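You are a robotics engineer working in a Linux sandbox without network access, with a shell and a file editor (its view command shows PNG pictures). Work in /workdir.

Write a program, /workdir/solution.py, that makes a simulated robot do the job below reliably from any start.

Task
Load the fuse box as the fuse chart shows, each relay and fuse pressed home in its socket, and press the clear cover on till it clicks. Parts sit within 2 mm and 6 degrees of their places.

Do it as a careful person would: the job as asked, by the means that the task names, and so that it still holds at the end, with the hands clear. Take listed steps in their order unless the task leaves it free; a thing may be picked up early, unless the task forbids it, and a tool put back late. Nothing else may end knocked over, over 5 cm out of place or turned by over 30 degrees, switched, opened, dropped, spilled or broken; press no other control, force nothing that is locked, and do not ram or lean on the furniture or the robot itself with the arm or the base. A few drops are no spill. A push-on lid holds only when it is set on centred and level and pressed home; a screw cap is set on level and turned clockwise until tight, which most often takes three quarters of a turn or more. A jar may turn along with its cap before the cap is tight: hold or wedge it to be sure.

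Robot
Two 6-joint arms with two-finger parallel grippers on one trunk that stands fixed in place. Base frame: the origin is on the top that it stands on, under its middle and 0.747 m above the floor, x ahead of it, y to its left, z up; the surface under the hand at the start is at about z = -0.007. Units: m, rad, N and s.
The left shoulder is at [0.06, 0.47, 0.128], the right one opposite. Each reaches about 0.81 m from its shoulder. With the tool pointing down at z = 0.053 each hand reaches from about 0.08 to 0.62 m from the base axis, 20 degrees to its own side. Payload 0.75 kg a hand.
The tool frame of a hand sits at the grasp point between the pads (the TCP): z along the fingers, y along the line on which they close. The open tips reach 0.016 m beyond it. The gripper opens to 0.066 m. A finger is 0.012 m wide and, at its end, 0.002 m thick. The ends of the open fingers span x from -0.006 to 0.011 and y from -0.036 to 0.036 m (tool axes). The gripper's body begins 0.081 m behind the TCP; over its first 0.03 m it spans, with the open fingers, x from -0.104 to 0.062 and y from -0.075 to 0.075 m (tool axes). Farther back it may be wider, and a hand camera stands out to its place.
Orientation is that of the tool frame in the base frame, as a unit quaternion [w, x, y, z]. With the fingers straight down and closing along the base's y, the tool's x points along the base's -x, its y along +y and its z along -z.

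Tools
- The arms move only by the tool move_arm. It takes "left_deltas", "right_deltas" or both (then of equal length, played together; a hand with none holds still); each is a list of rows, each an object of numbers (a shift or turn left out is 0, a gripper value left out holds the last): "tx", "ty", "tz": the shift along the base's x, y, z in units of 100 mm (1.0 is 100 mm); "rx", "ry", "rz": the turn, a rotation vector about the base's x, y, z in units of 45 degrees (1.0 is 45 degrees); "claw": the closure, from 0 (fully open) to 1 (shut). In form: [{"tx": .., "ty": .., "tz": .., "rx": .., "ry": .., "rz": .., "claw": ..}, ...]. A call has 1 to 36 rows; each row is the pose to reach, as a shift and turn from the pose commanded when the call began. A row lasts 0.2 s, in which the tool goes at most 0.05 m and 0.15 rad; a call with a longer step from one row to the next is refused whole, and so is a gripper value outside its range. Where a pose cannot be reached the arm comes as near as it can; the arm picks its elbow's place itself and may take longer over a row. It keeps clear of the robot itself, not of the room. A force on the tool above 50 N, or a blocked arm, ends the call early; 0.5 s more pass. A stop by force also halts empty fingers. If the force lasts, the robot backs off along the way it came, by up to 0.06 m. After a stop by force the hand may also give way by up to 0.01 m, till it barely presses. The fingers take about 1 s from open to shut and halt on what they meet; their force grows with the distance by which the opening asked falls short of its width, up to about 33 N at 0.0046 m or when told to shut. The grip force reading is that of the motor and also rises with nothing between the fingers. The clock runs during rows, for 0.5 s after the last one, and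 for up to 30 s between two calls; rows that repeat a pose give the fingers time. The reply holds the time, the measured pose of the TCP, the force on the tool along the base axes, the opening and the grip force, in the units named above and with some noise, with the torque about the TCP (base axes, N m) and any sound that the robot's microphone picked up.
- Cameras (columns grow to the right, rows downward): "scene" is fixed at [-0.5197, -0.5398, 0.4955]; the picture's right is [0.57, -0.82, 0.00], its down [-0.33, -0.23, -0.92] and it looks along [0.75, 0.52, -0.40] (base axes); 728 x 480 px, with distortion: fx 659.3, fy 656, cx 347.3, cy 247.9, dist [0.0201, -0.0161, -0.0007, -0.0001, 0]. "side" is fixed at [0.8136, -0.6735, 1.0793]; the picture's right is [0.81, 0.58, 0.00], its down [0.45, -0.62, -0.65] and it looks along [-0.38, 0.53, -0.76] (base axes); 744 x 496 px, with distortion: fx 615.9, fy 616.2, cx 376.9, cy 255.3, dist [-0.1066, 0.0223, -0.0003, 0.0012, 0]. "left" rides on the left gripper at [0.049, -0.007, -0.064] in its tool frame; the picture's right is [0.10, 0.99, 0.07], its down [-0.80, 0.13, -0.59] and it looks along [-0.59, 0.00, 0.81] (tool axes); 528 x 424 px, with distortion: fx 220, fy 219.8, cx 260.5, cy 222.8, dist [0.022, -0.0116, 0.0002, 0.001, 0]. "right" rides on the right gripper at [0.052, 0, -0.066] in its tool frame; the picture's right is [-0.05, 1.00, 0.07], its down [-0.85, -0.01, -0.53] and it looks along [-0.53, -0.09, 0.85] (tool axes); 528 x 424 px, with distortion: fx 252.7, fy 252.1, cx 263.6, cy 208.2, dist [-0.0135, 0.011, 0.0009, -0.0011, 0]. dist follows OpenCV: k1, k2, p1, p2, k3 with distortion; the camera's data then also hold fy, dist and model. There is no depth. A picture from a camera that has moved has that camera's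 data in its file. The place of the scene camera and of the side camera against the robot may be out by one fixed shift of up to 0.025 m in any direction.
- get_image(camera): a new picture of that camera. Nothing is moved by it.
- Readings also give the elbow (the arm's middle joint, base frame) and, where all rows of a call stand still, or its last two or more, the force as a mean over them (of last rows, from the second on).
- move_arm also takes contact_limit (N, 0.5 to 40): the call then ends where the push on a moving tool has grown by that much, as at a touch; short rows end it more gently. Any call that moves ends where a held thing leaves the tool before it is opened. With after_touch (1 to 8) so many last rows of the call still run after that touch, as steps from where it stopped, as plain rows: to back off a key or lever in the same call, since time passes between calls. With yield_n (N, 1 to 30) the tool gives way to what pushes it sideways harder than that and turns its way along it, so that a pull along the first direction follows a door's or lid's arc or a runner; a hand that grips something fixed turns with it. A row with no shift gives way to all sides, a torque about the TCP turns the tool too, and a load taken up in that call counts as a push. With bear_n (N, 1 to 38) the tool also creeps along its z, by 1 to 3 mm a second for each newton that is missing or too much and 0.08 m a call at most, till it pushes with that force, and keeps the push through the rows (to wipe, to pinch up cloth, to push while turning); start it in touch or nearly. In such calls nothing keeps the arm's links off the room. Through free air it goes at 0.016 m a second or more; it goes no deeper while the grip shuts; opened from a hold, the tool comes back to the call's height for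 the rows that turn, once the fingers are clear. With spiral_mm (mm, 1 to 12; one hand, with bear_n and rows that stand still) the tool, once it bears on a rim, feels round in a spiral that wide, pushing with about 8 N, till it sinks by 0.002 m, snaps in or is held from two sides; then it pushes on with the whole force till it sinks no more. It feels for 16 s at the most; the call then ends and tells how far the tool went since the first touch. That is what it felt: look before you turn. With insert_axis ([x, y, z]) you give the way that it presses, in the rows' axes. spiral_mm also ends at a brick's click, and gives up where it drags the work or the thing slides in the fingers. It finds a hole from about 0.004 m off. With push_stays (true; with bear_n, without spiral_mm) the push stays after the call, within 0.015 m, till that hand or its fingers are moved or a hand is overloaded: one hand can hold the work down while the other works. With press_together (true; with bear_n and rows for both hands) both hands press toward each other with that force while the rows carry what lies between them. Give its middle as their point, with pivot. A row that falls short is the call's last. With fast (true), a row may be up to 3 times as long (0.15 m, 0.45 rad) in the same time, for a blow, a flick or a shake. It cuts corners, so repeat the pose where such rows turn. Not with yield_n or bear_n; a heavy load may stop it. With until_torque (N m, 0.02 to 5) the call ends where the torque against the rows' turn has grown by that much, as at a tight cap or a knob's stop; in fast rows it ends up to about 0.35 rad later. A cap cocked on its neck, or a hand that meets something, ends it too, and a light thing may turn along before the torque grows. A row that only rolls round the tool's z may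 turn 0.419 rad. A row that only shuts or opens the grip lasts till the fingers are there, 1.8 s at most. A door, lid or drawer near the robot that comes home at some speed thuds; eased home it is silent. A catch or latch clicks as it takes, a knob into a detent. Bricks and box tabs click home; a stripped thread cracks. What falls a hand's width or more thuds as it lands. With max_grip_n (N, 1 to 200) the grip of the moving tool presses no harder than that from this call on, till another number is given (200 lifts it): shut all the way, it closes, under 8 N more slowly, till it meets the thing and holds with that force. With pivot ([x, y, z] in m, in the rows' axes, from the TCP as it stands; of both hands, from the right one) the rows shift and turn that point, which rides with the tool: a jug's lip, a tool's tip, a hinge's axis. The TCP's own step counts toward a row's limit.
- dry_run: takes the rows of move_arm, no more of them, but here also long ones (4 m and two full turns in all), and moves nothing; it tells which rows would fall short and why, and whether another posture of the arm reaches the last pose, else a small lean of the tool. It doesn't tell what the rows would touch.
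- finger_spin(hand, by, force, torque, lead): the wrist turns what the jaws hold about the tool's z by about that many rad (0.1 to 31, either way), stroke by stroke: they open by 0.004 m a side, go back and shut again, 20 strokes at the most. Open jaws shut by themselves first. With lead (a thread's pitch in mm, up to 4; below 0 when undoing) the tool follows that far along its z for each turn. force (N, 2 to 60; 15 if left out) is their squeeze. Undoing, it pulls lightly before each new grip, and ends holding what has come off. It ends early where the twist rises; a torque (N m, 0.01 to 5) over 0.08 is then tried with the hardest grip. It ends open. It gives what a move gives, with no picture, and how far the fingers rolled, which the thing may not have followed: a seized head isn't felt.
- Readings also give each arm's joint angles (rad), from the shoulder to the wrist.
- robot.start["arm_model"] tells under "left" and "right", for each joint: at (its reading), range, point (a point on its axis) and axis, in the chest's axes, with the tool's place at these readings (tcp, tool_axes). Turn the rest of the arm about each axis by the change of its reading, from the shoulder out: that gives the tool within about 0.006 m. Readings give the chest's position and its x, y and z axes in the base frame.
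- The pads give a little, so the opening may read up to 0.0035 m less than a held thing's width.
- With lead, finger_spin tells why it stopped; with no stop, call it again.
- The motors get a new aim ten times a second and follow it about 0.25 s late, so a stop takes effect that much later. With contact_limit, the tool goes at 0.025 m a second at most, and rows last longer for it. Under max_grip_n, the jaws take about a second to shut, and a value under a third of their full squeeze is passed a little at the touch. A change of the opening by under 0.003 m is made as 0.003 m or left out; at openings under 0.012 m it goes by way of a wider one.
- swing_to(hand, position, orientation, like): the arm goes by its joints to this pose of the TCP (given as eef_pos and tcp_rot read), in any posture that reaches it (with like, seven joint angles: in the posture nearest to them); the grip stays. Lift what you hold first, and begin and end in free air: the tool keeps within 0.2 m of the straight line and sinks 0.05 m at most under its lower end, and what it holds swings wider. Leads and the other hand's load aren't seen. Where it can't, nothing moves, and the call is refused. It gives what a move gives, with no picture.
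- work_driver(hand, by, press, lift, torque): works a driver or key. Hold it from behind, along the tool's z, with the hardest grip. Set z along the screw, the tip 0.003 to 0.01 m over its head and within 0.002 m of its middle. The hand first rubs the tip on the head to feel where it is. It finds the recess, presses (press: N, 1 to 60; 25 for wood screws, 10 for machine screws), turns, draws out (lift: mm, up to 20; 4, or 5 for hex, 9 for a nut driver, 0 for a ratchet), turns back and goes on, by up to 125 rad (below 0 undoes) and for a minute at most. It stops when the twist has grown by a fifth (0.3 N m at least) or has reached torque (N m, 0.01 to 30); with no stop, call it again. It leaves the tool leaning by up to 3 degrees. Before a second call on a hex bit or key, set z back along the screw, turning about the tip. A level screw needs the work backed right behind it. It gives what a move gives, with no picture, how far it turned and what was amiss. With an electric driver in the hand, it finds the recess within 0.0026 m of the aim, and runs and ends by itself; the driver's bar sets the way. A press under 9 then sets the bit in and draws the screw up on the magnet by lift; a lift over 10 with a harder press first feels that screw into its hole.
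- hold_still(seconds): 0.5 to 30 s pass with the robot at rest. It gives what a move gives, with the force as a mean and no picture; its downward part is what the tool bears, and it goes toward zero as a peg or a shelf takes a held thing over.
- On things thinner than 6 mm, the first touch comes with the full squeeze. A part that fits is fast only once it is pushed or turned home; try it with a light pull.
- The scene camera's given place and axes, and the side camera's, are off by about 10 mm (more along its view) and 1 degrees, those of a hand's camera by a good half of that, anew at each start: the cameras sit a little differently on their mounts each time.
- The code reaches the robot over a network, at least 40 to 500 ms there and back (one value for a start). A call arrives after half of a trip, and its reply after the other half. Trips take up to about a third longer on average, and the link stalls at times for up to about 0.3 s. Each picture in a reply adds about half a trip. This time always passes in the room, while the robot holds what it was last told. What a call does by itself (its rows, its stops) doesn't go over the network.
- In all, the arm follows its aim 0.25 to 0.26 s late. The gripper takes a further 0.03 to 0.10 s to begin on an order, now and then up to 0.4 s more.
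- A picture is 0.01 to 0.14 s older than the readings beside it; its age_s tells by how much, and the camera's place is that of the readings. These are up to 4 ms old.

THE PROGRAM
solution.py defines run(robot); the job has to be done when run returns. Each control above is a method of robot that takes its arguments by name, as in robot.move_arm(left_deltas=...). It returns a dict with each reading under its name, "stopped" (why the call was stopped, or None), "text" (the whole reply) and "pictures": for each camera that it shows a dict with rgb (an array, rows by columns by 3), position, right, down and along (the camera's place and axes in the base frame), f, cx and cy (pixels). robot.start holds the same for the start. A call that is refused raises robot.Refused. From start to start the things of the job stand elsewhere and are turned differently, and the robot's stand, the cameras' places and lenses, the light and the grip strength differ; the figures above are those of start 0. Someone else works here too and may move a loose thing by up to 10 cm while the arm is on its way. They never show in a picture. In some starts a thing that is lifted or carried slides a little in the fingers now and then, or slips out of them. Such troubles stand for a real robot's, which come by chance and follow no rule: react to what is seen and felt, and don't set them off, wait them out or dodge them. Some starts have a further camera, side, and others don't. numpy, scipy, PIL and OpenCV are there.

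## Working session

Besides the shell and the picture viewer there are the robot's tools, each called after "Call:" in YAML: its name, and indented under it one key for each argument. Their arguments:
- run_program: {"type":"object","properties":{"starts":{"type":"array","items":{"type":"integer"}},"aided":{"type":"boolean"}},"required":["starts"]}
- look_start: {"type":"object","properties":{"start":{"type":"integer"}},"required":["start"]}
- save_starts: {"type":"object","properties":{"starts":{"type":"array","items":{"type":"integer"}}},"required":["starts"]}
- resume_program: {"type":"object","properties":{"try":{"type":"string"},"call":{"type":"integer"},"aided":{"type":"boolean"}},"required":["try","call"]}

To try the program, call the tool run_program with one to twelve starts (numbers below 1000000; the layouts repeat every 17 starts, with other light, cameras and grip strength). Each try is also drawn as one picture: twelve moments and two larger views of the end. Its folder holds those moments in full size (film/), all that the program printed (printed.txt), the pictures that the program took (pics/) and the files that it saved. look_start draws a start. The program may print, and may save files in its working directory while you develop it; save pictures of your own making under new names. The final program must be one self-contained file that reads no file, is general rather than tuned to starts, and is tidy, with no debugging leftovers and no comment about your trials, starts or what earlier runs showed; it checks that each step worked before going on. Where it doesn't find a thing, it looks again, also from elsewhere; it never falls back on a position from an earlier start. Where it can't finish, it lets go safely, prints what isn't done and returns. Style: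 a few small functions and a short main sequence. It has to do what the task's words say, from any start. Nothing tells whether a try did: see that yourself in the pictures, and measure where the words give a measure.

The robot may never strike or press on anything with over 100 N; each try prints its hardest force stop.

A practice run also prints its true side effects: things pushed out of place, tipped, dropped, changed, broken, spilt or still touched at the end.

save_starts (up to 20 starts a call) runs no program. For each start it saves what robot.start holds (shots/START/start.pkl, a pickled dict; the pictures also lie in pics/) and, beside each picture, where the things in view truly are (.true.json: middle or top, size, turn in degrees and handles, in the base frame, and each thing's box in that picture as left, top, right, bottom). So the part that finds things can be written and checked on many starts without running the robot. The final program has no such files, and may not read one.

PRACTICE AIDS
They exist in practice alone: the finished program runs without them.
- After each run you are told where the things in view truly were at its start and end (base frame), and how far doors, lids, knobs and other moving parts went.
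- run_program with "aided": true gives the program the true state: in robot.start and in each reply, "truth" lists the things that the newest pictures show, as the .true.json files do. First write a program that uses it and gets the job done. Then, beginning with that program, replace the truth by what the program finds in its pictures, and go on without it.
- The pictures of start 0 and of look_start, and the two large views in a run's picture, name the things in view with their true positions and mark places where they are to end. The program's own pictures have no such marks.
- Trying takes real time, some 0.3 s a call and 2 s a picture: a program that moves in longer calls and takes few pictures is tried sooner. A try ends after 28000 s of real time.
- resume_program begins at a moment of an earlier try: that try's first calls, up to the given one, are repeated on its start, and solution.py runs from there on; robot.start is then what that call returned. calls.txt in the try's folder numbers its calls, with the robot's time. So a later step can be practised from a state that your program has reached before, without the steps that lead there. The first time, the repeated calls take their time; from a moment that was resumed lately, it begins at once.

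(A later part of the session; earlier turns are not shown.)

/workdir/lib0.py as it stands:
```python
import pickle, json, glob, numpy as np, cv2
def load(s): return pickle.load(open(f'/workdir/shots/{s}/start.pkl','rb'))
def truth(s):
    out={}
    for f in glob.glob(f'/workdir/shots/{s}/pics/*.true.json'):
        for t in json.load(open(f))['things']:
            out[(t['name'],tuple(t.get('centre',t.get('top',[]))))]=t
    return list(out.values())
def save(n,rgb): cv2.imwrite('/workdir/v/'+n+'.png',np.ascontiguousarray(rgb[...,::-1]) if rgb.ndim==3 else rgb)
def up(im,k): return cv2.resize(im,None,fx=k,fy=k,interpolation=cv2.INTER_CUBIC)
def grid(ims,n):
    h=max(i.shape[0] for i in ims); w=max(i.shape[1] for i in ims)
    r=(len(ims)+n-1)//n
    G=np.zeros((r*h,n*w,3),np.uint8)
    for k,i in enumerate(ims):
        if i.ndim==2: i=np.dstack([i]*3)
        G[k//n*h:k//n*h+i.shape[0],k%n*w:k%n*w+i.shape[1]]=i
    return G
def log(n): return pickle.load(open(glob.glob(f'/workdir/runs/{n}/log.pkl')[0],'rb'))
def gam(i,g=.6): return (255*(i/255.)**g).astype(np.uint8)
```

```bash
cd /workdir && cat src/h_do.py; cat ex.py; cat build.sh; cat sm.py; cat lg.sh
```

```text
# ---------------------------------------------------------------- looking round

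SURVEY = [(0.08, 0.3), (0.11, 0.1), (0.29, 0.07), (0.49, 0.07), (0.49, 0.24), (0.29, 0.23), (0.2, 0.38), (0.32, 0.43), (0.48, 0.4)]
# Bearing and lean of the camera, its distance and the wrist's roll for the pictures that calibrate an arm.
BOX_VIEWS = [(0, 0, 0.2, -140), (180, 35, 0.24, -90), (90, 30, 0.24, -50), (0, 15, 0.22, 0), (180, 45, 0.26, 0),
             (-90, 30, 0.24, 20), (0, 0, 0.2, 70), (180, 30, 0.3, 110), (0, 0, 0.24, 140)]


def park(space, arm):
    if norm((arm.place() - parked(arm))[:3, 3]) > 0.05:
        space.travel(arm, parked(arm))


def make_way(space, arms, arm):
    for other in arms:
        if other is not arm:
            park(space, other)


def survey(space, arm, wish=Z):
    return [space.look(arm, np.array([x, y * arm.side, 0]), 0.27, wish) for x, y in SURVEY]


def find_box(space, arm):
    for x, y in ((0.3, 0), (0.22, 0.08), (0.38, -0.08)):
        T, points = search_box(space.look(arm, np.array([x, y, 0]), 0.33, roll=arm.side))
        if len(points) > 250:
            return pose(T[:3, 3] * (1, 1, 0), Z * heading(T[:, 0]))
    raise Trouble("the fuse box was not found")


def set_up(arms):
    """Calibrates both arms on the box and finds what is on the table."""
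    space, views, box = Space(unseen_heights()), {}, None
    for arm in arms:
        arm.reset()
    for arm in arms:
        make_way(space, arms, arm)
        views[arm] = survey(space, arm)
        box = find_box(space, arm) if box is None else box
        for bearing, lean, distance, roll in BOX_VIEWS:
            wish = slant(heading(box[:3, 3] - shoulder(arm.side)) + np.radians(bearing), np.radians(lean))
            views[arm].append(space.look(arm, box[:3, 3] + 0.04 * Z, distance, wish, np.radians(roll)))
    bench = Bench(arms, *calibrate(arms, sum(views.values(), []), box))
    for arm in arms:
        calibrate_roll(arm, views[arm])
        balance_colours(arm, views[arm], bench.box.T, bench.scale)
    bench.take_stock(sum(views.values(), []))
    return bench


def look_again(bench):
    """Looks the table over anew, each time from another side."""
    bench.rounds += 1
    log('  again')  # DEV
    space, views = Space(np.maximum(bench.fixed, bench.table + 0.09)), []
    for arm in bench.arms:
        make_way(space, bench.arms, arm)
        views += survey(space, arm, slant(2.4 * (bench.rounds - 1), 0.3))
    bench.take_stock(views)


def examine(bench, part):
    """Finds a part's pose from close by, from sides where nothing is in the way; gives its tone."""
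    arm, space, centre, views = bench.nearest(part.T), bench.space(), carry(part.T, part.centre), []
    make_way(space, bench.arms, arm)
    others = bench.space(part)
    ways = [way for way in SLANTS if others.gap(centre + way * np.arange(6, 120, 3)[:, None] * MM, 4) > 0] or SLANTS
    out = heading(centre - shoulder(arm.side)) + 0.3 * bench.whim()
    for bearing in (1.6, -1.6, 3.1, 0):
        views.append(space.look(arm, centre, 0.14, slant(out + bearing, 0.45), ways=ways))
        if len(views) > 1:
            T, sure = fit_part(part, views, centre, bench.ground, part.T)
            log('  examine', sure, (T - part.T)[:3, 3] * 1e3, T[2, :3] * 100, 'z', (carry(T, part.centre)[2] - bench.table - part.size[1] / 2) * 1e3)  # DEV
            if not 0.1 < sure < 0.65:
                break
    snap('examine', views, part, T)  # DEV
    tone = part.tone_in(views, T)
    nearest = min((other for other in bench.parts if other.looks == part.looks), key=lambda other: abs(other.tone - tone))
    if sure < 0.38 or part.compared and nearest.colour != part.colour:
        bench.doubted.append((part.name, centre))
        bench.stale = True
        raise Trouble(f"the {part.name} is not where it was seen")
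    part.T = T
    return tone


def compare_colours(bench, kin):
    """Tells red, orange, tan and yellow fuses apart by seeing all of them from close by."""
    found = sorted(((examine(bench, part), part.T) for part in kin), key=lambda seen: seen[0])
    log('  tones', [round(f[0]) for f in found])  # DEV
    for part, (tone, T) in zip(sorted(kin, key=lambda part: part.tone), found):
        part.tone, part.T, part.compared = tone, T, True


def examine_cover(bench, arm):
    cover, space = bench.cover, bench.space()
    make_way(space, bench.arms, arm)
    out = heading(cover.T[:3, 3] - shoulder(arm.side))
    views = [space.look(arm, cover.T[:3, 3], 0.3, slant(out + bearing, 0.3), roll) for bearing, roll in ((1.6, -1), (3.1, 0), (-1.6, 1))]
    T, share = bench.settle(cover, views, cover.T)
    snap('examine', views, cover, T)  # DEV
    if share < 0.4:
        bench.stale = True
        raise Trouble("the cover is not where it was seen")
    cover.T = cover.rest = T


def height_in_socket(bench, part, views):
    """How far the pictures show a part to stand above its seat; infinite if it is not upright in its socket."""
    seat = bench.box.T @ part.socket
    guesses = [raised(seat, height) for height in np.linspace(0, part.blade, 4)]
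    T, sure = best_fit(part, views, guesses, (MM, MM, 0.002, 0.05, 0.05, 0.03))
    off = inv(seat) @ T
    log('  seat', part.name, sure, off[:3, 3] * 1e3, np.degrees(turn_of(off)), truly(views[0].arm, part, seat)); snap('seat', views, part, T)  # DEV
    return off[2, 3] if sure > 0.25 and norm(off[:2, 3]) < 0.002 and off[2, 2] > 0.97 else np.inf


def look_at_box(bench, place):
    space, arm = bench.space(), bench.nearest(pose(place))
    make_way(space, bench.arms, arm)
    views = [space.look(arm, place, 0.17, slant(heading(-bench.box.T[:, 1]) + bearing, 0.7)) for bearing in (-0.7, 0.7, 3)]
    bench.track_box(views)
    return views


# ---------------------------------------------------------------- handling things

def take_hold(arm, thing, T, view):
    """Notes that an arm holds a thing which has about this pose, squared between the pads."""
    held = inv(arm.place()) @ T
    axis = abs(held[1, :3]).argmax()
    arm.held = nudged(held, np.r_[0, 0, 0, np.cross(held[:3, axis], Y * np.sign(held[1, axis]))])
    ends = carry(arm.held, thing.corners)[..., 1]
    arm.held[1, 3] -= (ends.min() + ends.max()) / 2
    arm.load, arm.last_seen, thing.T = thing, view, None


def check_hold(arm, pushed=False):
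    """Looks whether the held thing has slid in the fingers, and gives the picture.

    That only shows a shift across the line of sight, which is taken for a slide the way that the thing hung or was pushed.
    """
    thing, first, view = arm.load, arm.last_seen, arm.look()
    tool = arm.place(first.q)
    across = unit(np.cross(Y, carry(arm.held, thing.centre) - arm.mount[:3, 3]))
    shift, match = shift_between(first, view, thing, tool @ arm.held, tool[:3, :3] @ across)
    snap('first', [first], thing, tool @ arm.held)  # DEV
    if abs(shift) > 0.6 * MM:
        ways = -unit(np.linspace(tool[2, :3], arm.place()[2, :3], 7)) * (-1 if pushed else 1)
        slide = min((way * shift / (way @ across) for way in ways), key=lambda s: abs(norm(s) - 0.0035) + 0.006 * (s @ ways[3] < 0))
        arm.held = pose(slide if 1.1 * MM < abs(shift) and norm(slide) < 0.012 else across * shift) @ arm.held
    arm.last_seen = view
    log('  hold', float(match), shift * 1e3, 'SLID' * int(abs(shift) > 0.6 * MM), truly(arm, thing, arm.place() @ arm.held)); snap('hold', [view], thing, arm.place() @ arm.held)  # DEV
    if arm.width() < 0.002 or match < 0.35:
        raise Trouble(f"the {thing.name} is no longer held as it was")
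    return view


def sight_held(giver, view, others):
    """The pose of a held part, by the holding hand's picture and at last by the other hand's alone."""
    guesses = [giver.place() @ giver.held @ pose(shift) for shift in lattice((0, -4, -4), (0, 4, 4), 4) * MM]
    T, sure = best_fit(giver.load, [view, *others], guesses, (0.002,) * 3 + (0.01,) * 3)
    D = inv(giver.place() @ giver.held) @ T; T2, s2 = refine_pose(giver.load, others, T, (0.0007,) * 3 + (0.005,) * 3); log('  both', sure, D[:3, 3] * 1e3, s2, (inv(T) @ T2)[:3, 3] * 1e3, truly(giver, giver.load, T2)); snap('both', [view, *others], giver.load, T2)  # DEV
    if sure < 0.3:
        raise Trouble(f"the {giver.load.name} is no longer held as it was")
    return refine_pose(giver.load, others, T, (0.0007,) * 3 + (0.005,) * 3)[0]


def pinch(arm, thing, T, grip):
    """Brings the open fingers round a thing that has this pose, and shuts them on it."""
    opening = arm.width()
    arm.hone(T @ grip.T, (1.2, 1.2, 0.8))
    log('  down', (arm.place() - T @ grip.T)[:3, 3] * 1e3, arm.reading('contact_force'))  # DEV
    if (arm.place() - T @ grip.T)[2, 3] > min(1.2 * thing.halves[1, 1], 0.005):
        raise Trouble(f"the fingers did not get round the {thing.name}")
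    arm.grip(0)
    log('  width', (arm.width() - grip.width) * 1e3, float(arm.reading('gripper_force')))  # DEV
    if not -0.004 - thing.blade * (grip.axis == 2) < arm.width() - grip.width < 0.002:
        arm.grip(opening)
        raise Trouble(f"the {thing.name} did not sit right in the fingers")


def grasp(bench, thing, arm, grip, opening):
    """Comes down on a thing, pinches it and lifts it."""
    space, T = bench.space(thing), thing.T @ grip.T
    make_way(bench.space(), bench.arms, arm)
    bench.space().travel(arm, space.above(arm, raised(T, 0.01), finger_points(opening)), opening)
    up = unit(Z - T[2, 1] * T[:3, 1])
    hover = pose(up * (carry(thing.T, thing.corners)[..., 2].max() + 0.003 - carry(T, TIP)[2]))
    arm.hone(hover @ T, (1, 1, 3))
    view = arm.look()
    now, share = refine_pose(thing, [view], thing.T, (0.0005,) * 3 + (0.003,) * 3, (5, 3, 2))
    log('  hover', share, likeness(thing, [view], now), (now - thing.T)[:3, 3] * 1e3, (arm.place() - hover @ T)[:3, 3] * 1e3); snap('hover', [view], thing, now)  # DEV
    if share + likeness(thing, [view], now) / 4 < 0.2:
        raise Trouble(f"the {thing.name} has moved")
    pinch(arm, thing, now, grip)
    take_hold(arm, thing, now, arm.look())
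    arm.glide(space.above(arm, arm.place(), front_points(arm)), 0.4)
    check_hold(arm)


def let_go(arm, spare):
    arm.relax()
    arm.load.T, arm.load = arm.place() @ arm.held, None
    arm.grip(arm.width() + spare)


def hand_over(bench, giver):
    """Passes the held part to the other hand if that is the better way; gives the arm that holds the part then."""
    part, taker, ways = giver.load, bench.other(giver), Ways(bench, giver.load)
    cost, grip = next(ways.by_other_hand(giver, giver.held, giver.width()), (np.inf, None))
    if cost >= ways.as_held(giver) or (T := choose_meeting(bench, giver, grip)) is None:
        return giver
    ways.space.travel(giver, T @ inv(giver.held))
    view = check_hold(giver)
    T, space = giver.place() @ giver.held, ways.space.beside(giver)
    grip = next((grip for _, grip in ways.by_other_hand(giver, giver.held, giver.width())
                 if all(taker.reaches(T @ raised(grip.T, up)) for up in (0, 0.07))), None)
    if grip is None:
        return giver
    log('  meet', T[:3, 3] * 1e3, np.arccos(T[2, 2]), grip.cost, np.degrees(np.arccos(giver.held[2, :3] @ grip.T[:3, 2])))  # DEV
    hover = raised(grip.T, part.size[2] + 0.003 - carry(grip.T, TIP)[2])
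    space.travel(taker, T @ raised(hover, 0.06), grip.width + 0.012)
    try:
        views = [taker.look(giver)]
        taker.glide(T @ hover)
        T, before = sight_held(giver, view, views + [taker.look(giver)]), giver.place()
        taker.hone(T @ hover, (1, 1, 3))
        pinch(taker, part, T, grip)
        take_hold(taker, part, giver.place() @ inv(before) @ T, taker.look(giver))
        giver.load = None
        giver.grip(giver.width() + 0.014)
        giver.glide(giver.place() @ pose(-Z * 0.035)); v = giver.look(taker); T = taker.place() @ taker.held; T2, s2 = best_fit(part, [v], [raised(T, z) for z in (-0.003, 0, 0.003)], (0.001,) * 3 + (0.01,) * 3); log('  taken', s2, (inv(T) @ T2)[:3, 3] * 1e3); snap('taken', [v], part, T)  # DEV
    finally:
        free = taker if taker.load is None else giver
        free.glide(free.place() @ pose(-Z * 0.05), 0.5)
        park(bench.space().beside(bench.other(free)), free)
    return taker


def set_down(bench, arm):
    space = bench.space()
    T = bench.cover.rest @ inv(arm.held) if arm.load is bench.cover else choose_rest(bench, arm)
    above = space.above(arm, T, front_points(arm))
    log('  rest', T[:3, 3] * 1e3)  # DEV
    space.travel(arm, above)
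    arm.glide(raised(T, -MM))
    let_go(arm, 0.014)
    arm.glide(above, 0.5)


def bear_down(arm, T, stroke):
    """Lowers the tool through a pose and presses harder and harder until it clicks, unless it stays up there."""
    arm.heard = ""
    with suppress(Trouble):
        arm.dip((arm.place() - T)[2, 3] + 0.004)
        for push in (12, 22, 31, 39):
            depth = (T - arm.place())[2, 3]
            log('  push', push, (inv(T) @ arm.place())[:3, 3] * 1e3, arm.reading('contact_force'))  # DEV
            if arm.clicked() or push > 30 and depth < stroke / 2 - 0.0035 or norm(arm.reading("contact_force")) > 38:
                break
            arm.glide(raised(T, -depth - 0.002), 0.2, push)
        log('  push', push, (inv(T) @ arm.place())[:3, 3] * 1e3, arm.reading('contact_force'), arm.heard)  # DEV
    arm.relax()


def insert(bench, arm, turn):
    """Sets the held thing into its place, and lets go once it has clicked or is seen to stand in its slots."""
    thing, space = arm.load, bench.space()

    def tool_at(box, height):
        return raised(box @ thing.socket @ turn, thing.blade + height) @ inv(arm.held)

    above = space.above(arm, tool_at(bench.box.T, 0), front_points(arm))
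    space.travel(arm, above)
    views = [check_hold(arm)]
    box = bench.track_box(views)
    for aside in np.array([0 * X, 0 * X, X, -X, Y, -Y]) * 1.4 * MM:
        arm.glide(tool_at(box @ pose(aside), 0.008), 0.4)
        box, views = bench.track_box([check_hold(arm), *views], 0.0045), []
        T = tool_at(box @ pose(aside), 0)
        arm.hone(arm.place(arm.swung(arm.solve(T), 0.004)), (0.6, 0.6, 3))
        D = inv(box @ thing.socket @ turn) @ arm.place() @ arm.held; log('  over', D[:3, 3] * 1e3 - Z * thing.blade * 1e3, np.degrees(turn_of(D)), truly(arm, bench.box, box))  # DEV
        bear_down(arm, T, thing.blade)
        thing.seated = thing.home = arm.clicked()
        if not thing.home:
            box = bench.track_box([check_hold(arm, pushed=True)], 0.012)
            off = (inv(box @ thing.socket) @ arm.place() @ arm.held)[:3, 3]
            thing.seated = thing is not bench.cover and norm(off[:2]) < 0.0025 and -0.003 < off[2] < thing.blade - 0.003
            log('  rim', off * 1e3, truly(arm, thing, raised(box @ thing.socket, thing.blade)), truly(arm, bench.box, box))  # DEV
        if thing.seated:
            let_go(arm, 0.008 if "fuse" in thing.name else 0.005)
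            return arm.glide(above, 0.4)
    raise Trouble(f"the {thing.name} did not go into its place")


def press(bench, part):
    """Presses with the shut fingertips across the head of a part that stands in its socket."""
    space, seat = bench.space(), bench.box.T @ part.socket
    for lean, roll, arm in product(np.radians(sorted(range(-40, 41, 8), key=abs)), (np.pi / 2, -np.pi / 2), bench.arms):
        T = seat @ pose(Z * part.size[2], Y * lean) @ spin(Z, roll) @ DOWN @ pose(-TIP)
        if space.admits(arm, T) and arm.reaches(raised(T, 0.05), 0.15):
            make_way(space, bench.arms, arm)
            space.travel(arm, raised(T, 0.05), 0)
            arm.hone(raised(T, part.blade / 2 + 0.005), (1, 1, 3))
            log('  press', arm.name, np.degrees(lean))  # DEV
            bear_down(arm, raised(T, part.blade), 0)
            part.home = arm.clicked()
            arm.glide(raised(T, 0.05), 0.4)
            break
    if not part.home:
        height = height_in_socket(bench, part, look_at_box(bench, carry(seat, part.centre)))
        part.home = height < 0.0012
        part.seated = part.home or height < part.blade - 0.0017 and bench.setbacks % 3 < 2


def back_off(bench):
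    """Raises hands that are low, and sets down what they still hold."""
    for arm in bench.arms:
        if arm.width() < 0.002:
            arm.load = None
        space = bench.space()
        if space.clearance(arm, arm.read(), front_points(arm)) < 0.012:
            arm.glide(space.above(arm, arm.place(), front_points(arm)))
        if arm.load is not None:
            set_down(bench, arm)


# ---------------------------------------------------------------- the job

def load_part(bench, part):
    """Takes a part to its socket, or to a free spot if it needs another grip first."""
    kin = [other for other in bench.parts if other.looks == part.looks]
    if bench.stale or part.T is None or not part.compared and any(other.T is None for other in kin):
        return look_again(bench)
    if not part.compared:
        compare_colours(bench, kin)
    examine(bench, part)
    arm, grip, opening = choose_grip(bench, part)
    grasp(bench, part, arm, grip, opening)
    arm = hand_over(bench, arm)
    turn = seat_for(bench, bench.space(), arm, part, arm.held, 0)
    if turn is None or not bench.setbacks and DETOUR < Ways(bench, part).as_held(arm) < np.inf:
        set_down(bench, arm)
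    else:
        insert(bench, arm, turn)


def load_cover(bench, cover):
    if bench.stale or cover.T is None:
        return look_again(bench)
    examine_cover(bench, choose_cover_grip(bench)[0])
    arm, grip, turn = choose_cover_grip(bench)
    grasp(bench, cover, arm, grip, 0.03)
    insert(bench, arm, turn)


def bring_home(bench, thing, load):
    """Works at a thing until it has clicked home or is seen to be down."""
    for attempt in range(TRIES):
        if thing.home:
            return
        bench.setbacks = max(attempt - 1, 0)
        try:
            log(thing.name, bench.arms[0].robot.time, 'call', bench.arms[0].robot.n)  # DEV
            back_off(bench)
            (press if thing.seated else load)(bench, thing)
        except (Trouble, bench.arms[0].robot.Refused) as trouble:
            log('  TROUBLE', trouble)  # DEV


TRIES = 14


def finish(bench):
    """Lets go of what is held and takes both hands away."""
    with suppress(Trouble):
        back_off(bench)
    for arm in bench.arms:
        with suppress(Trouble):
            park(bench.space(), arm)


def snap(*what): pass  # DEV
def truly(*what): return ''  # DEV
"experiment helpers"
import sys; sys.path.insert(0,'/workdir')
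from dev import *
from rec import Rec
import os
BB=[]
def attach(robot,f):
    b=pickle.load(open(f,'rb')); r=Rec(robot); r.n=b.calls; r.G=getattr(b,'G',None)
    for a in b.arms:
        a.robot=r
        if 'left_eef_pos' in robot.start: a.reply=robot.start
    return b,r
def keep(b):
    r=b.arms[0].robot; b.calls=r.n
    for a in b.arms: a.robot=None
    b.fixed=np.float32(b.fixed); b.ground=np.float32(b.ground)
    pickle.dump(b,open('s%d.pkl'%r.n,'wb'))
    for a in b.arms: a.robot=r
def snap(tag,views,shape,T):
    os.makedirs('snaps',exist_ok=True); a=views[0].arm; R=a.robot
    pickle.dump(dict(tag=tag,n=R.n,arm=a.name,views=[{k:(cv2.imencode('.png',x)[1] if k=='rgb' else x) for k,x in v.__dict__.items() if k not in('arm','labels')}|{'hand':v.arm.name} for v in views],name=shape.name,socket=shape.socket,T=T,prior=shape.T,held=a.held,truth=R.truth,G=R.G,box=BB[-1].box.T,seated=[p.seated for p in BB[-1].parts]),open('data.pkl','ab'))
    for k,v in enumerate(views):
        uv=v.pixels(carry(T,shape.corners.reshape(-1,3))); n=int(np.clip(np.ptp(uv,axis=0).max()*1.7,40,420))
        u=(uv.min(0)+uv.max(0))/2
        if n==420: n,u=528,np.array([264,212])
        im=overlay(v,[shape.outline(v,T)[0]],u,(n,n),max(1,320/n))
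        n=getattr(v.arm.robot,'n',0); cv2.putText(im,'%d %s'%(n,tag),(2,16),0,.6,(255,255,0),2); cv2.imwrite('snaps/%04d_%s%d.jpg'%(n,tag,k),im[...,::-1])
core.snap=snap

def true_box(r):
    t=[t for t in r.truth or [] if t['name']=='fuse box']
    return pose(t[0]['centre'][:2]+[t[0]['foot_top_z'][0]],Z*np.radians(t[0]['yaw'])) if t else None
def anchor(b):
    r=b.arms[0].robot
    if true_box(r) is not None: b.G=r.G=b.box.T@inv(true_box(r))
def truly(arm,thing,T):
    r=arm.robot
    if getattr(r,'G',None) is None or not r.truth or isinstance(thing,Cover): return ''
    if not isinstance(thing,Part): return '| box %s'%((inv(T)@r.G@true_box(r))[:3,3]*1e3).round().astype(int) if true_box(r) is not None else ''
    c=Z*(thing.size[2]-thing.blade)/2; t=min(r.truth,key=lambda t:norm(carry(inv(T)@r.G,np.array(t['centre']))-c)); d=carry(inv(T)@r.G,np.array(t['centre']))-c
    return '| true %s tilt %d/%d'%((d*1e3).round().astype(int),t['tilt'],np.degrees(np.arccos(T[2,2]))+.5) if norm(d)<.025 else '| none'
core.truly=truly
def full(robot,resume=None,only=None,tries=5,stop=True):
    core.TRIES=tries
    if resume: b,r=attach(robot,resume)
    else:
        r=Rec(robot); b=set_up([Arm(r,h) for h in ('left','right')]); anchor(b); keep(b)
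    things=[*b.parts,b.cover]; BB.append(b); os.system('cp -n /workdir/core.py core_used.py')
    for i in only or range(17):
        p=things[i]
        if not p.home:
            bring_home(b,p,load_part if i<16 else load_cover); keep(b)
            if stop and not p.home: break
    finish(b); keep(b); print('time',r.time,'not home:',[i for i in only or range(17) if not things[i].home])
#!/bin/bash
cd /workdir; cat src/[a-y]_*.py > core.py
"sm.py run: one line per thing"
import sys,glob,re
for d in sorted(glob.glob('/workdir/runs/%s*'%sys.argv[1])):
    print('==',d.split('/')[-1]); out=[]; last=None
    try: L=open(d+'/log.txt').read().split('\n')
    except FileNotFoundError: continue
    for l in L:
        m=re.match(r'(\w.*?) ([\d.]+) call (\d+)',l)
        if m:
            nm=''.join(w[:3] for w in m[1].split()[:2])
            if nm!=last: out.append('%s@%s '%(nm,m[3]))
            else: out[-1]+='/'
            last=nm
        elif not out: continue
        elif 'TROUBLE' in l: out[-1]+=' <%s>'%l[10:].replace('the ','')[-34:]
        elif 'STOP' in l: out[-1]+='#'
        elif 'SLID' in l: out[-1]+='~'
        elif l.startswith('  rest'): out[-1]+='r'
        elif l.startswith('  over'): out[-1]+='o'
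        elif l.startswith('  taken'): out[-1]+='H'
        elif l.startswith('  again'): out[-1]+='L'
        elif l.startswith('  press'): out[-1]+='P'
        elif l.startswith('  width'): out[-1]+='g'
        elif l.startswith('  push') and 'snap' in l: out[-1]+='!%d'%float(l.split(']')[1].split()[-1])
    print('; '.join(o for o in out if len(sys.argv)>2 or not re.search(r' (gr/)?g(gH)?o!\d+$',o)))
#!/bin/bash
# lg.sh run_start call lines [exclude-regex]
grep -v -E "spare|hone|${4:-xxxx}" /workdir/runs/$1/log.txt | grep -A$3 -m1 "call $2\$" | sed -E 's/ +/ /g; s/\[ /[/g; s/ \]/]/g; s/\. / /g; s/\.\]/]/g' | cut -c1-130
```

```bash
cd /workdir && ./lg.sh 023_start9 462 45 "dry"; echo ...; ./lg.sh 023_start9 698 30 "dry"
```

```text
yellow large fuse 742.2 call 462
 examine 0.87 [-0.1 0.5 -0.6] [50.1 86.6 -0.8] z 6.64
 grip left axis 0 cost 3.74 -0.33 lean 44.46 B 7.0
 STOP None ["left hand out of reach, approached as far as the arm can: row 7 (row 7: the arm would meet the robot's body; short by
 STOP None ["left hand out of reach, approached as far as the arm can: row 2 (row 2: the arm would meet the robot's body; short by
 STOP None ["left hand out of reach, approached as far as the arm can: row 2 (row 2: the arm would meet the robot's body; short by
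 STOP None ["left hand out of reach, approached as far as the arm can: row 2 (row 2: the arm would meet the robot's body; short by
 hover 0.84 1.04 [-1.1 -0.4 -0.3] [0.8 -0.1 2.6]
 STOP stopped in row 4 (left hand): the force on the tool passed its limit at 56 N (the readings are from after the stop); the com
 TROUBLE the left arm stopped: stopped in row 4 (left hand): the force on the tool passed its limit at 56 N (the readings are from
yellow large fuse 766.2 call 482
 examine 0.79 [0.1 -0.1 0.1] [48.3 87.6 -1.6] z 6.68
 grip left axis 0 cost 3.56 -0.33 lean 43.41 B 7.0
 hover 0.95 1.03 [-1.2 -0.1 -0.5] [0.2 0.5 -1.1]
 down [-3.1 1 3.5] [-1.7 2.4 4.5]
 width -1.31 21.1
 hold 0.93 0.0 | true [-1 1 1] tilt 91/91
 hold 0.82 -0.25 | true [1 1 1] tilt 14/15
 meet [268.5 -0.9 217.6] 0.26 1.5 125.71
 both 0.56 [-0.3 0.7 0.2] 0.63 [0.2 -0 -0.2] | true [1 0 1] tilt 14/14
 down [1.1 -1.1 -2.1] [-0.6 -0.7 -4.1]
 width -0.87 20.3
 taken 0.61 [-0.8 0.2 1.2]
 hold 0.73 0.0 | true [2 1 2] tilt 1/0
 box [0.1 0.6 0.1] -0.14 0.65 252
 hold 0.95 0.0 | true [2 0 2] tilt 0/0
 box [-0.2 0 0.1] 0.09 0.61 456
 over [1.6 -0.1 6.8] [-0.1 -0.3 -0] | box [1 0 0]
 push 12 [0 0.2 4] [-5.7 -7.6 3.1]
 push 22 [0 0.2 5.9] [-3 -5.4 2.4]
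 push 31 [-0.2 -0 9.1] [4.5 5.3 18.6]
 push 39 [-0.5 -0.7 9.9] [3 5.2 23.4]
 push 39 [0.1 -0.5 14.1] [5.4 10 43.4] snap
blue large fuse 849.4 call 537
 examine 0.89 [0.5 0.1 -0.2] [0 100 0] z 0.8
 grip right axis 0 cost 1.02 -0.39 lean 15.0 B 11.0
 hover 0.78 0.99 [-0.1 -0.4 -0.2] [-0.1 0.6 0.9]
 down [0.2 0.9 1.8] [3.2 9.8 -2.8]
 width -1.21 20.8
 hold 0.94 0.0 | true [0 0 1] tilt 90/90
 hold 0.73 0.25 | true [1 0 1] tilt 14/15
 meet [272.8 1.5 120.4] 0.26 2.82 105.24
 both 0.46 [-0.1 0.2 1] 0.69 [-0.3 0 -0] | true [1 0 0] tilt 14/14
 down [0.7 -0.1 0.3] [4.6 -11 1.1]
 width -0.87 21.2
 taken 0.52 [0.5 -0.3 -0.3]
...
red small fuse 1080.8 call 698
 examine 0.84 [0.3 -0 -0.6] [-0 100 0] z 0.44
 examine 0.9 [-0.6 0.1 -1.6] [-0 100 0] z 0.24
 examine 0.84 [0.1 0.2 -0.1] [0 100 0] z 9.84
 examine 0.54 [4.2 2.3 1.1] [6.4 1.1 99.8] z 21.14
 examine 0.53 [4.1 2.5 1.3] [3 0.5 100] z 21.29
 examine 0.39 [0.1 0.3 1.4] [5 67.7 73.5] z 19.8
 tones [21, 21, 48, 69]
 examine 0.55 [4.2 1.7 -0.2] [-1.5 1.3 100] z 21.21
 examine 0.56 [4.1 2 0] [1.2 0.8 100] z 21.43
 examine 0.57 [4.1 2 0] [1.6 1 100] z 21.41
 grip right axis 0 cost 0.05 0.0 lean 1.09 A 11.0
 hover 0.52 0.72 [0.2 0 -0] [0.1 0.7 -0]
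 down [0.1 0.3 0.2] [2 5.6 -2.2]
 width -1.09 21.0
 hold 0.93 0.0 | none
 hold 0.75 -0.25 | none
 box [-3.4 8.6 1] 1.58 0.08 250
 TROUBLE the box is not where it was
red small fuse 1140.8 call 742
 rest [226.4 -57.5 11.6]
 again
 box [5.5 -2.6 0.6] -0.16 0.77 1150
settle 0.6 [-1.4 -2.2 0.2]
settle 0.68 [-0.7 -1.5 0.1]
settle 0.42 [-0.8 -1 -0.7]
red small fuse 1199.6 call 788
 examine 0.75 [-0.3 0.1 -1.5] [-0 100 0] z 0.19
 TROUBLE the red small fuse cannot be gripped where it lies
red small fuse 1217.4 call 792
 examine 0.67 [-0.1 0.2 0.2] [-0 100 0] z 0.4
```

```bash
cd /workdir && ./lg.sh 023_start9 228 24 "dry"; echo ...; ./lg.sh 023_start12 537 22 "dry";  echo ...; ./lg.sh 023_start12 642 44 "dry"
```

```text
grey micro relay 349.8 call 228
 examine 0.82 [0.3 0.1 -0.3] [0 100 0] z 0.77
 grip left axis 0 cost 2.04 -0.35 lean 30.0 B 11.0
 hover 0.85 0.88 [-0.8 -0.9 -0.1] [0 0.6 -0.4]
 down [0.3 -0.1 -0.1] [0.7 0.4 5.4]
 width -0.94 20.6
 hold 0.91 0.0 | true [0 -1 -1] tilt 90/90
 hold 0.89 0.0 | true [1 0 0] tilt 14/14
 meet [220 0.5 169.2] 0.25 2.92 118.89
 both 0.53 [-0.4 -0.1 -0.2] 0.65 [0.3 0.1 1] | true [1 0 -1] tilt 14/15
 down [0.6 0.3 -0.6] [0.3 0.5 4]
 width -0.92 21.1
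 taken 0.73 [-0.5 -0.1 -1.6]
 hold 0.24 0.0 | true [2 1 -1] tilt 0/0
 TROUBLE the grey micro relay is no longer held as it was
grey micro relay 405.7 call 258
 rest [225.2 54.3 23.7]
 examine 0.42 [-13.3 3.7 -4.7] [-91 -5.9 41] z 6.17
 examine 0.8 [-14.9 3.3 -5.1] [-0.2 100 -0] z 0.67
 grip left axis 0 cost 2.01 -0.23 lean 55.03 B 11.0
 hover 0.74 -0.07 [-0.9 0.2 0] [-0.5 0.2 0.3]
 down [-1.1 0.1 0.2] [-2.1 4.1 9.4]
 width -1.04 20.8
 hold 0.74 -0.25 | true [-1 0 0] tilt 90/90
 hold 0.77 0.0 | true [1 0 0] tilt 1/0
...
red small fuse 828.0 call 537
 examine 0.95 [0.3 -0.3 0.7] [-0 100 -0] z 2.37
 examine 0.87 [-0.4 -0.2 -0.8] [-0 100 0] z 0.05
 examine 0.89 [-0.5 0.2 0.5] [0 100 0] z -0.19
 examine 0.79 [-1.3 -0.6 -1.5] [0 100 -0] z -0.66
 tones [17, 21, 45, 67]
 examine 0.69 [-0.2 -0 -0.4] [0 100 -0] z -1.11
 grip left axis 0 cost 3.31 -0.31 lean 40.0 B 11.0
 hover 0.79 1.05 [0.4 0.6 -0] [-0.1 -0.8 0.8]
 down [0 -0.8 1.1] [0.6 -0.6 7.6]
 width -1.22 20.9
 hold 0.9 0.0 | true [0 1 -2] tilt 90/91
 hold 0.77 0.25 | true [-1 0 -1] tilt 14/14
 meet [319.7 -50.6 217.7] 0.25 3.02 124.23
 both 0.47 [0.2 -1.2 0.2] 0.32 [-0.8 -0.7 -0.2] | true [0 2 -1] tilt 14/14
 down [-0.8 0.6 -1.7] [1.2 5.6 -3.5]
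 width -0.9 21.3
 taken 0.17 [-1 1.1 3.4]
 hold 0.34 3.25 SLID | true [-3 1 8] tilt 1/0
 TROUBLE the red small fuse is no longer held as it was
red small fuse 918.2 call 592
 rest [206.5 -74.6 26.5]
 examine 0.5 [-4.9 22.9 -0.6] [-9.1 97.8 -18.8] z 0.44
...
green small fuse 991.1 call 642
 examine 0.75 [0.1 0.5 -1] [-0 100 0] z 1.49
 grip right axis 0 cost 5.65 1.11 lean 9.99 B 7.0
 hover 0.71 0.87 [-0.5 0.4 0.7] [1 -1 0.6]
 down [0.5 0.8 1.6] [-4.8 -2.1 5.6]
 width -1.22 20.9
 hold 0.88 0.0 | true [3 -2 0] tilt 90/90
 hold 0.7 0.0 | true [-2 1 -1] tilt 14/14
 meet [272.9 -49.7 120.6] 0.25 2.82 79.73
 both 0.54 [-0.1 1.6 0.8] 0.74 [-0.2 -0 0.2] | true [-2 0 -2] tilt 14/14
 down [-0.3 -0.5 -0.9] [-0.9 0.7 -3.9]
 width -0.9 21.3
 taken 0.38 [0.8 0.4 -0.5]
 hold 0.29 0.25 | true [0 -1 -2] tilt 1/0
 TROUBLE the green small fuse is no longer held as it was
green small fuse 1055.9 call 683
 rest [179.3 -82.4 19.6]
 examine 0.8 [3.5 -1.7 -4.6] [0 100 0.1] z 0.08
 grip right axis 0 cost 1.85 -0.36 lean 25.04 B 11.0
 hover 0.79 0.57 [-0 -0.1 -0.1] [0 -0 0]
 down [-0 0.9 1.3] [1.7 0 13.3]
 width -0.92 20.9
 hold 0.92 0.0 | true [-1 0 -2] tilt 90/90
 hold 0.77 0.0 | true [-1 0 -3] tilt 15/14
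 meet [371.9 98.3 168.9] 0.25 1.5 115.24
 both 0.49 [0.2 -0.5 -0.5] 0.75 [0 -0 -0] | true [-2 0 -2] tilt 15/15
 down [0 0.1 -0.7] [1.2 -1 3]
 width -0.9 21.0
 taken 0.31 [2.1 -0.2 -3.3]
 hold 0.35 0.0 | true [0 0 -4] tilt 1/0
 TROUBLE the green small fuse is no longer held as it was
green small fuse 1124.4 call 723
 rest [86.9 120.3 17]
 examine 0.87 [6.4 -6.7 -4.1] [0 100 -0.2] z 2.06
 grip right axis 0 cost 1.63 -0.36 lean 24.91 B 11.0
 hover 0.6 0.56 [0.5 0.2 -0.8] [0.3 -0.3 -1.7]
 down [1.5 1 0.5] [-2.6 -10.5 1.4]
 width -1.22 20.9
 hold 0.89 0.0 | true [0 -1 -1] tilt 90/90
 hold 0.73 0.0 | true [-1 -3 -1] tilt 15/14
 meet [373.7 98.1 169.8] 0.25 2.82 115.09
 both 0.48 [0.3 -3 0.3] 0.66 [-0.4 -0 -0.4] | true [-1 0 -1] tilt 15/14
 down [0.4 -1 1.7] [5.2 -7.3 1]
 width -0.9 20.6
 taken 0.55 [0.6 0.4 0.3]
```

```bash
cd /workdir && export OMP_NUM_THREADS=1 && cat sv.py && ls runs/023_start9/snaps | tail -60 | tr '\n' ' ' && python sv.py 023_start9 "07[0-4]*" 6 1
```

```text
"sv.py run glob cols [zoom] [slice]: contact sheet of snaps"
import sys,glob,cv2,numpy as np
from lib0 import save,grid,up
fs=sorted(f for g in sys.argv[2].split(',') for f in glob.glob('/workdir/runs/%s/snaps/%s.jpg'%(sys.argv[1],g)))
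if len(sys.argv)>5: a,b=map(int,sys.argv[5].split(':')); fs=[f for f in fs if a<=int(f.split('/')[-1][:4])<=b]
k=float(sys.argv[4]) if len(sys.argv)>4 else 1
print(len(fs)); save('p',grid([cv2.resize(cv2.imread(f)[...,::-1],(int(320*k),)*2,interpolation=cv2.INTER_AREA) for f in fs],int(sys.argv[3])))
0572_taken0.jpg 0576_first0.jpg 0576_hold0.jpg 0578_first0.jpg 0578_hold0.jpg 0592_examine0.jpg 0592_examine1.jpg 0610_hover0.jpg 0616_first0.jpg 0616_hold0.jpg 0618_first0.jpg 0618_hold0.jpg 0622_both0.jpg 0622_both1.jpg 0622_both2.jpg 0635_taken0.jpg 0639_first0.jpg 0639_hold0.jpg 0641_first0.jpg 0641_hold0.jpg 0654_examine0.jpg 0654_examine1.jpg 0657_hover0.jpg 0665_first0.jpg 0665_hold0.jpg 0668_first0.jpg 0668_hold0.jpg 0672_both0.jpg 0672_both1.jpg 0672_both2.jpg 0680_taken0.jpg 0684_first0.jpg 0684_hold0.jpg 0686_first0.jpg 0686_hold0.jpg 0703_examine0.jpg 0703_examine1.jpg 0707_examine0.jpg 0707_examine1.jpg 0711_examine0.jpg 0711_examine1.jpg 0720_examine0.jpg 0720_examine1.jpg 0720_examine2.jpg 0720_examine3.jpg 0729_examine0.jpg 0729_examine1.jpg 0729_examine2.jpg 0729_examine3.jpg 0734_hover0.jpg 0740_first0.jpg 0740_hold0.jpg 0742_first0.jpg 0742_hold0.jpg 0792_examine0.jpg 0792_examine1.jpg 0796_examine0.jpg 0796_examine1.jpg 0800_examine0.jpg 0800_examine1.jpg 19
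```

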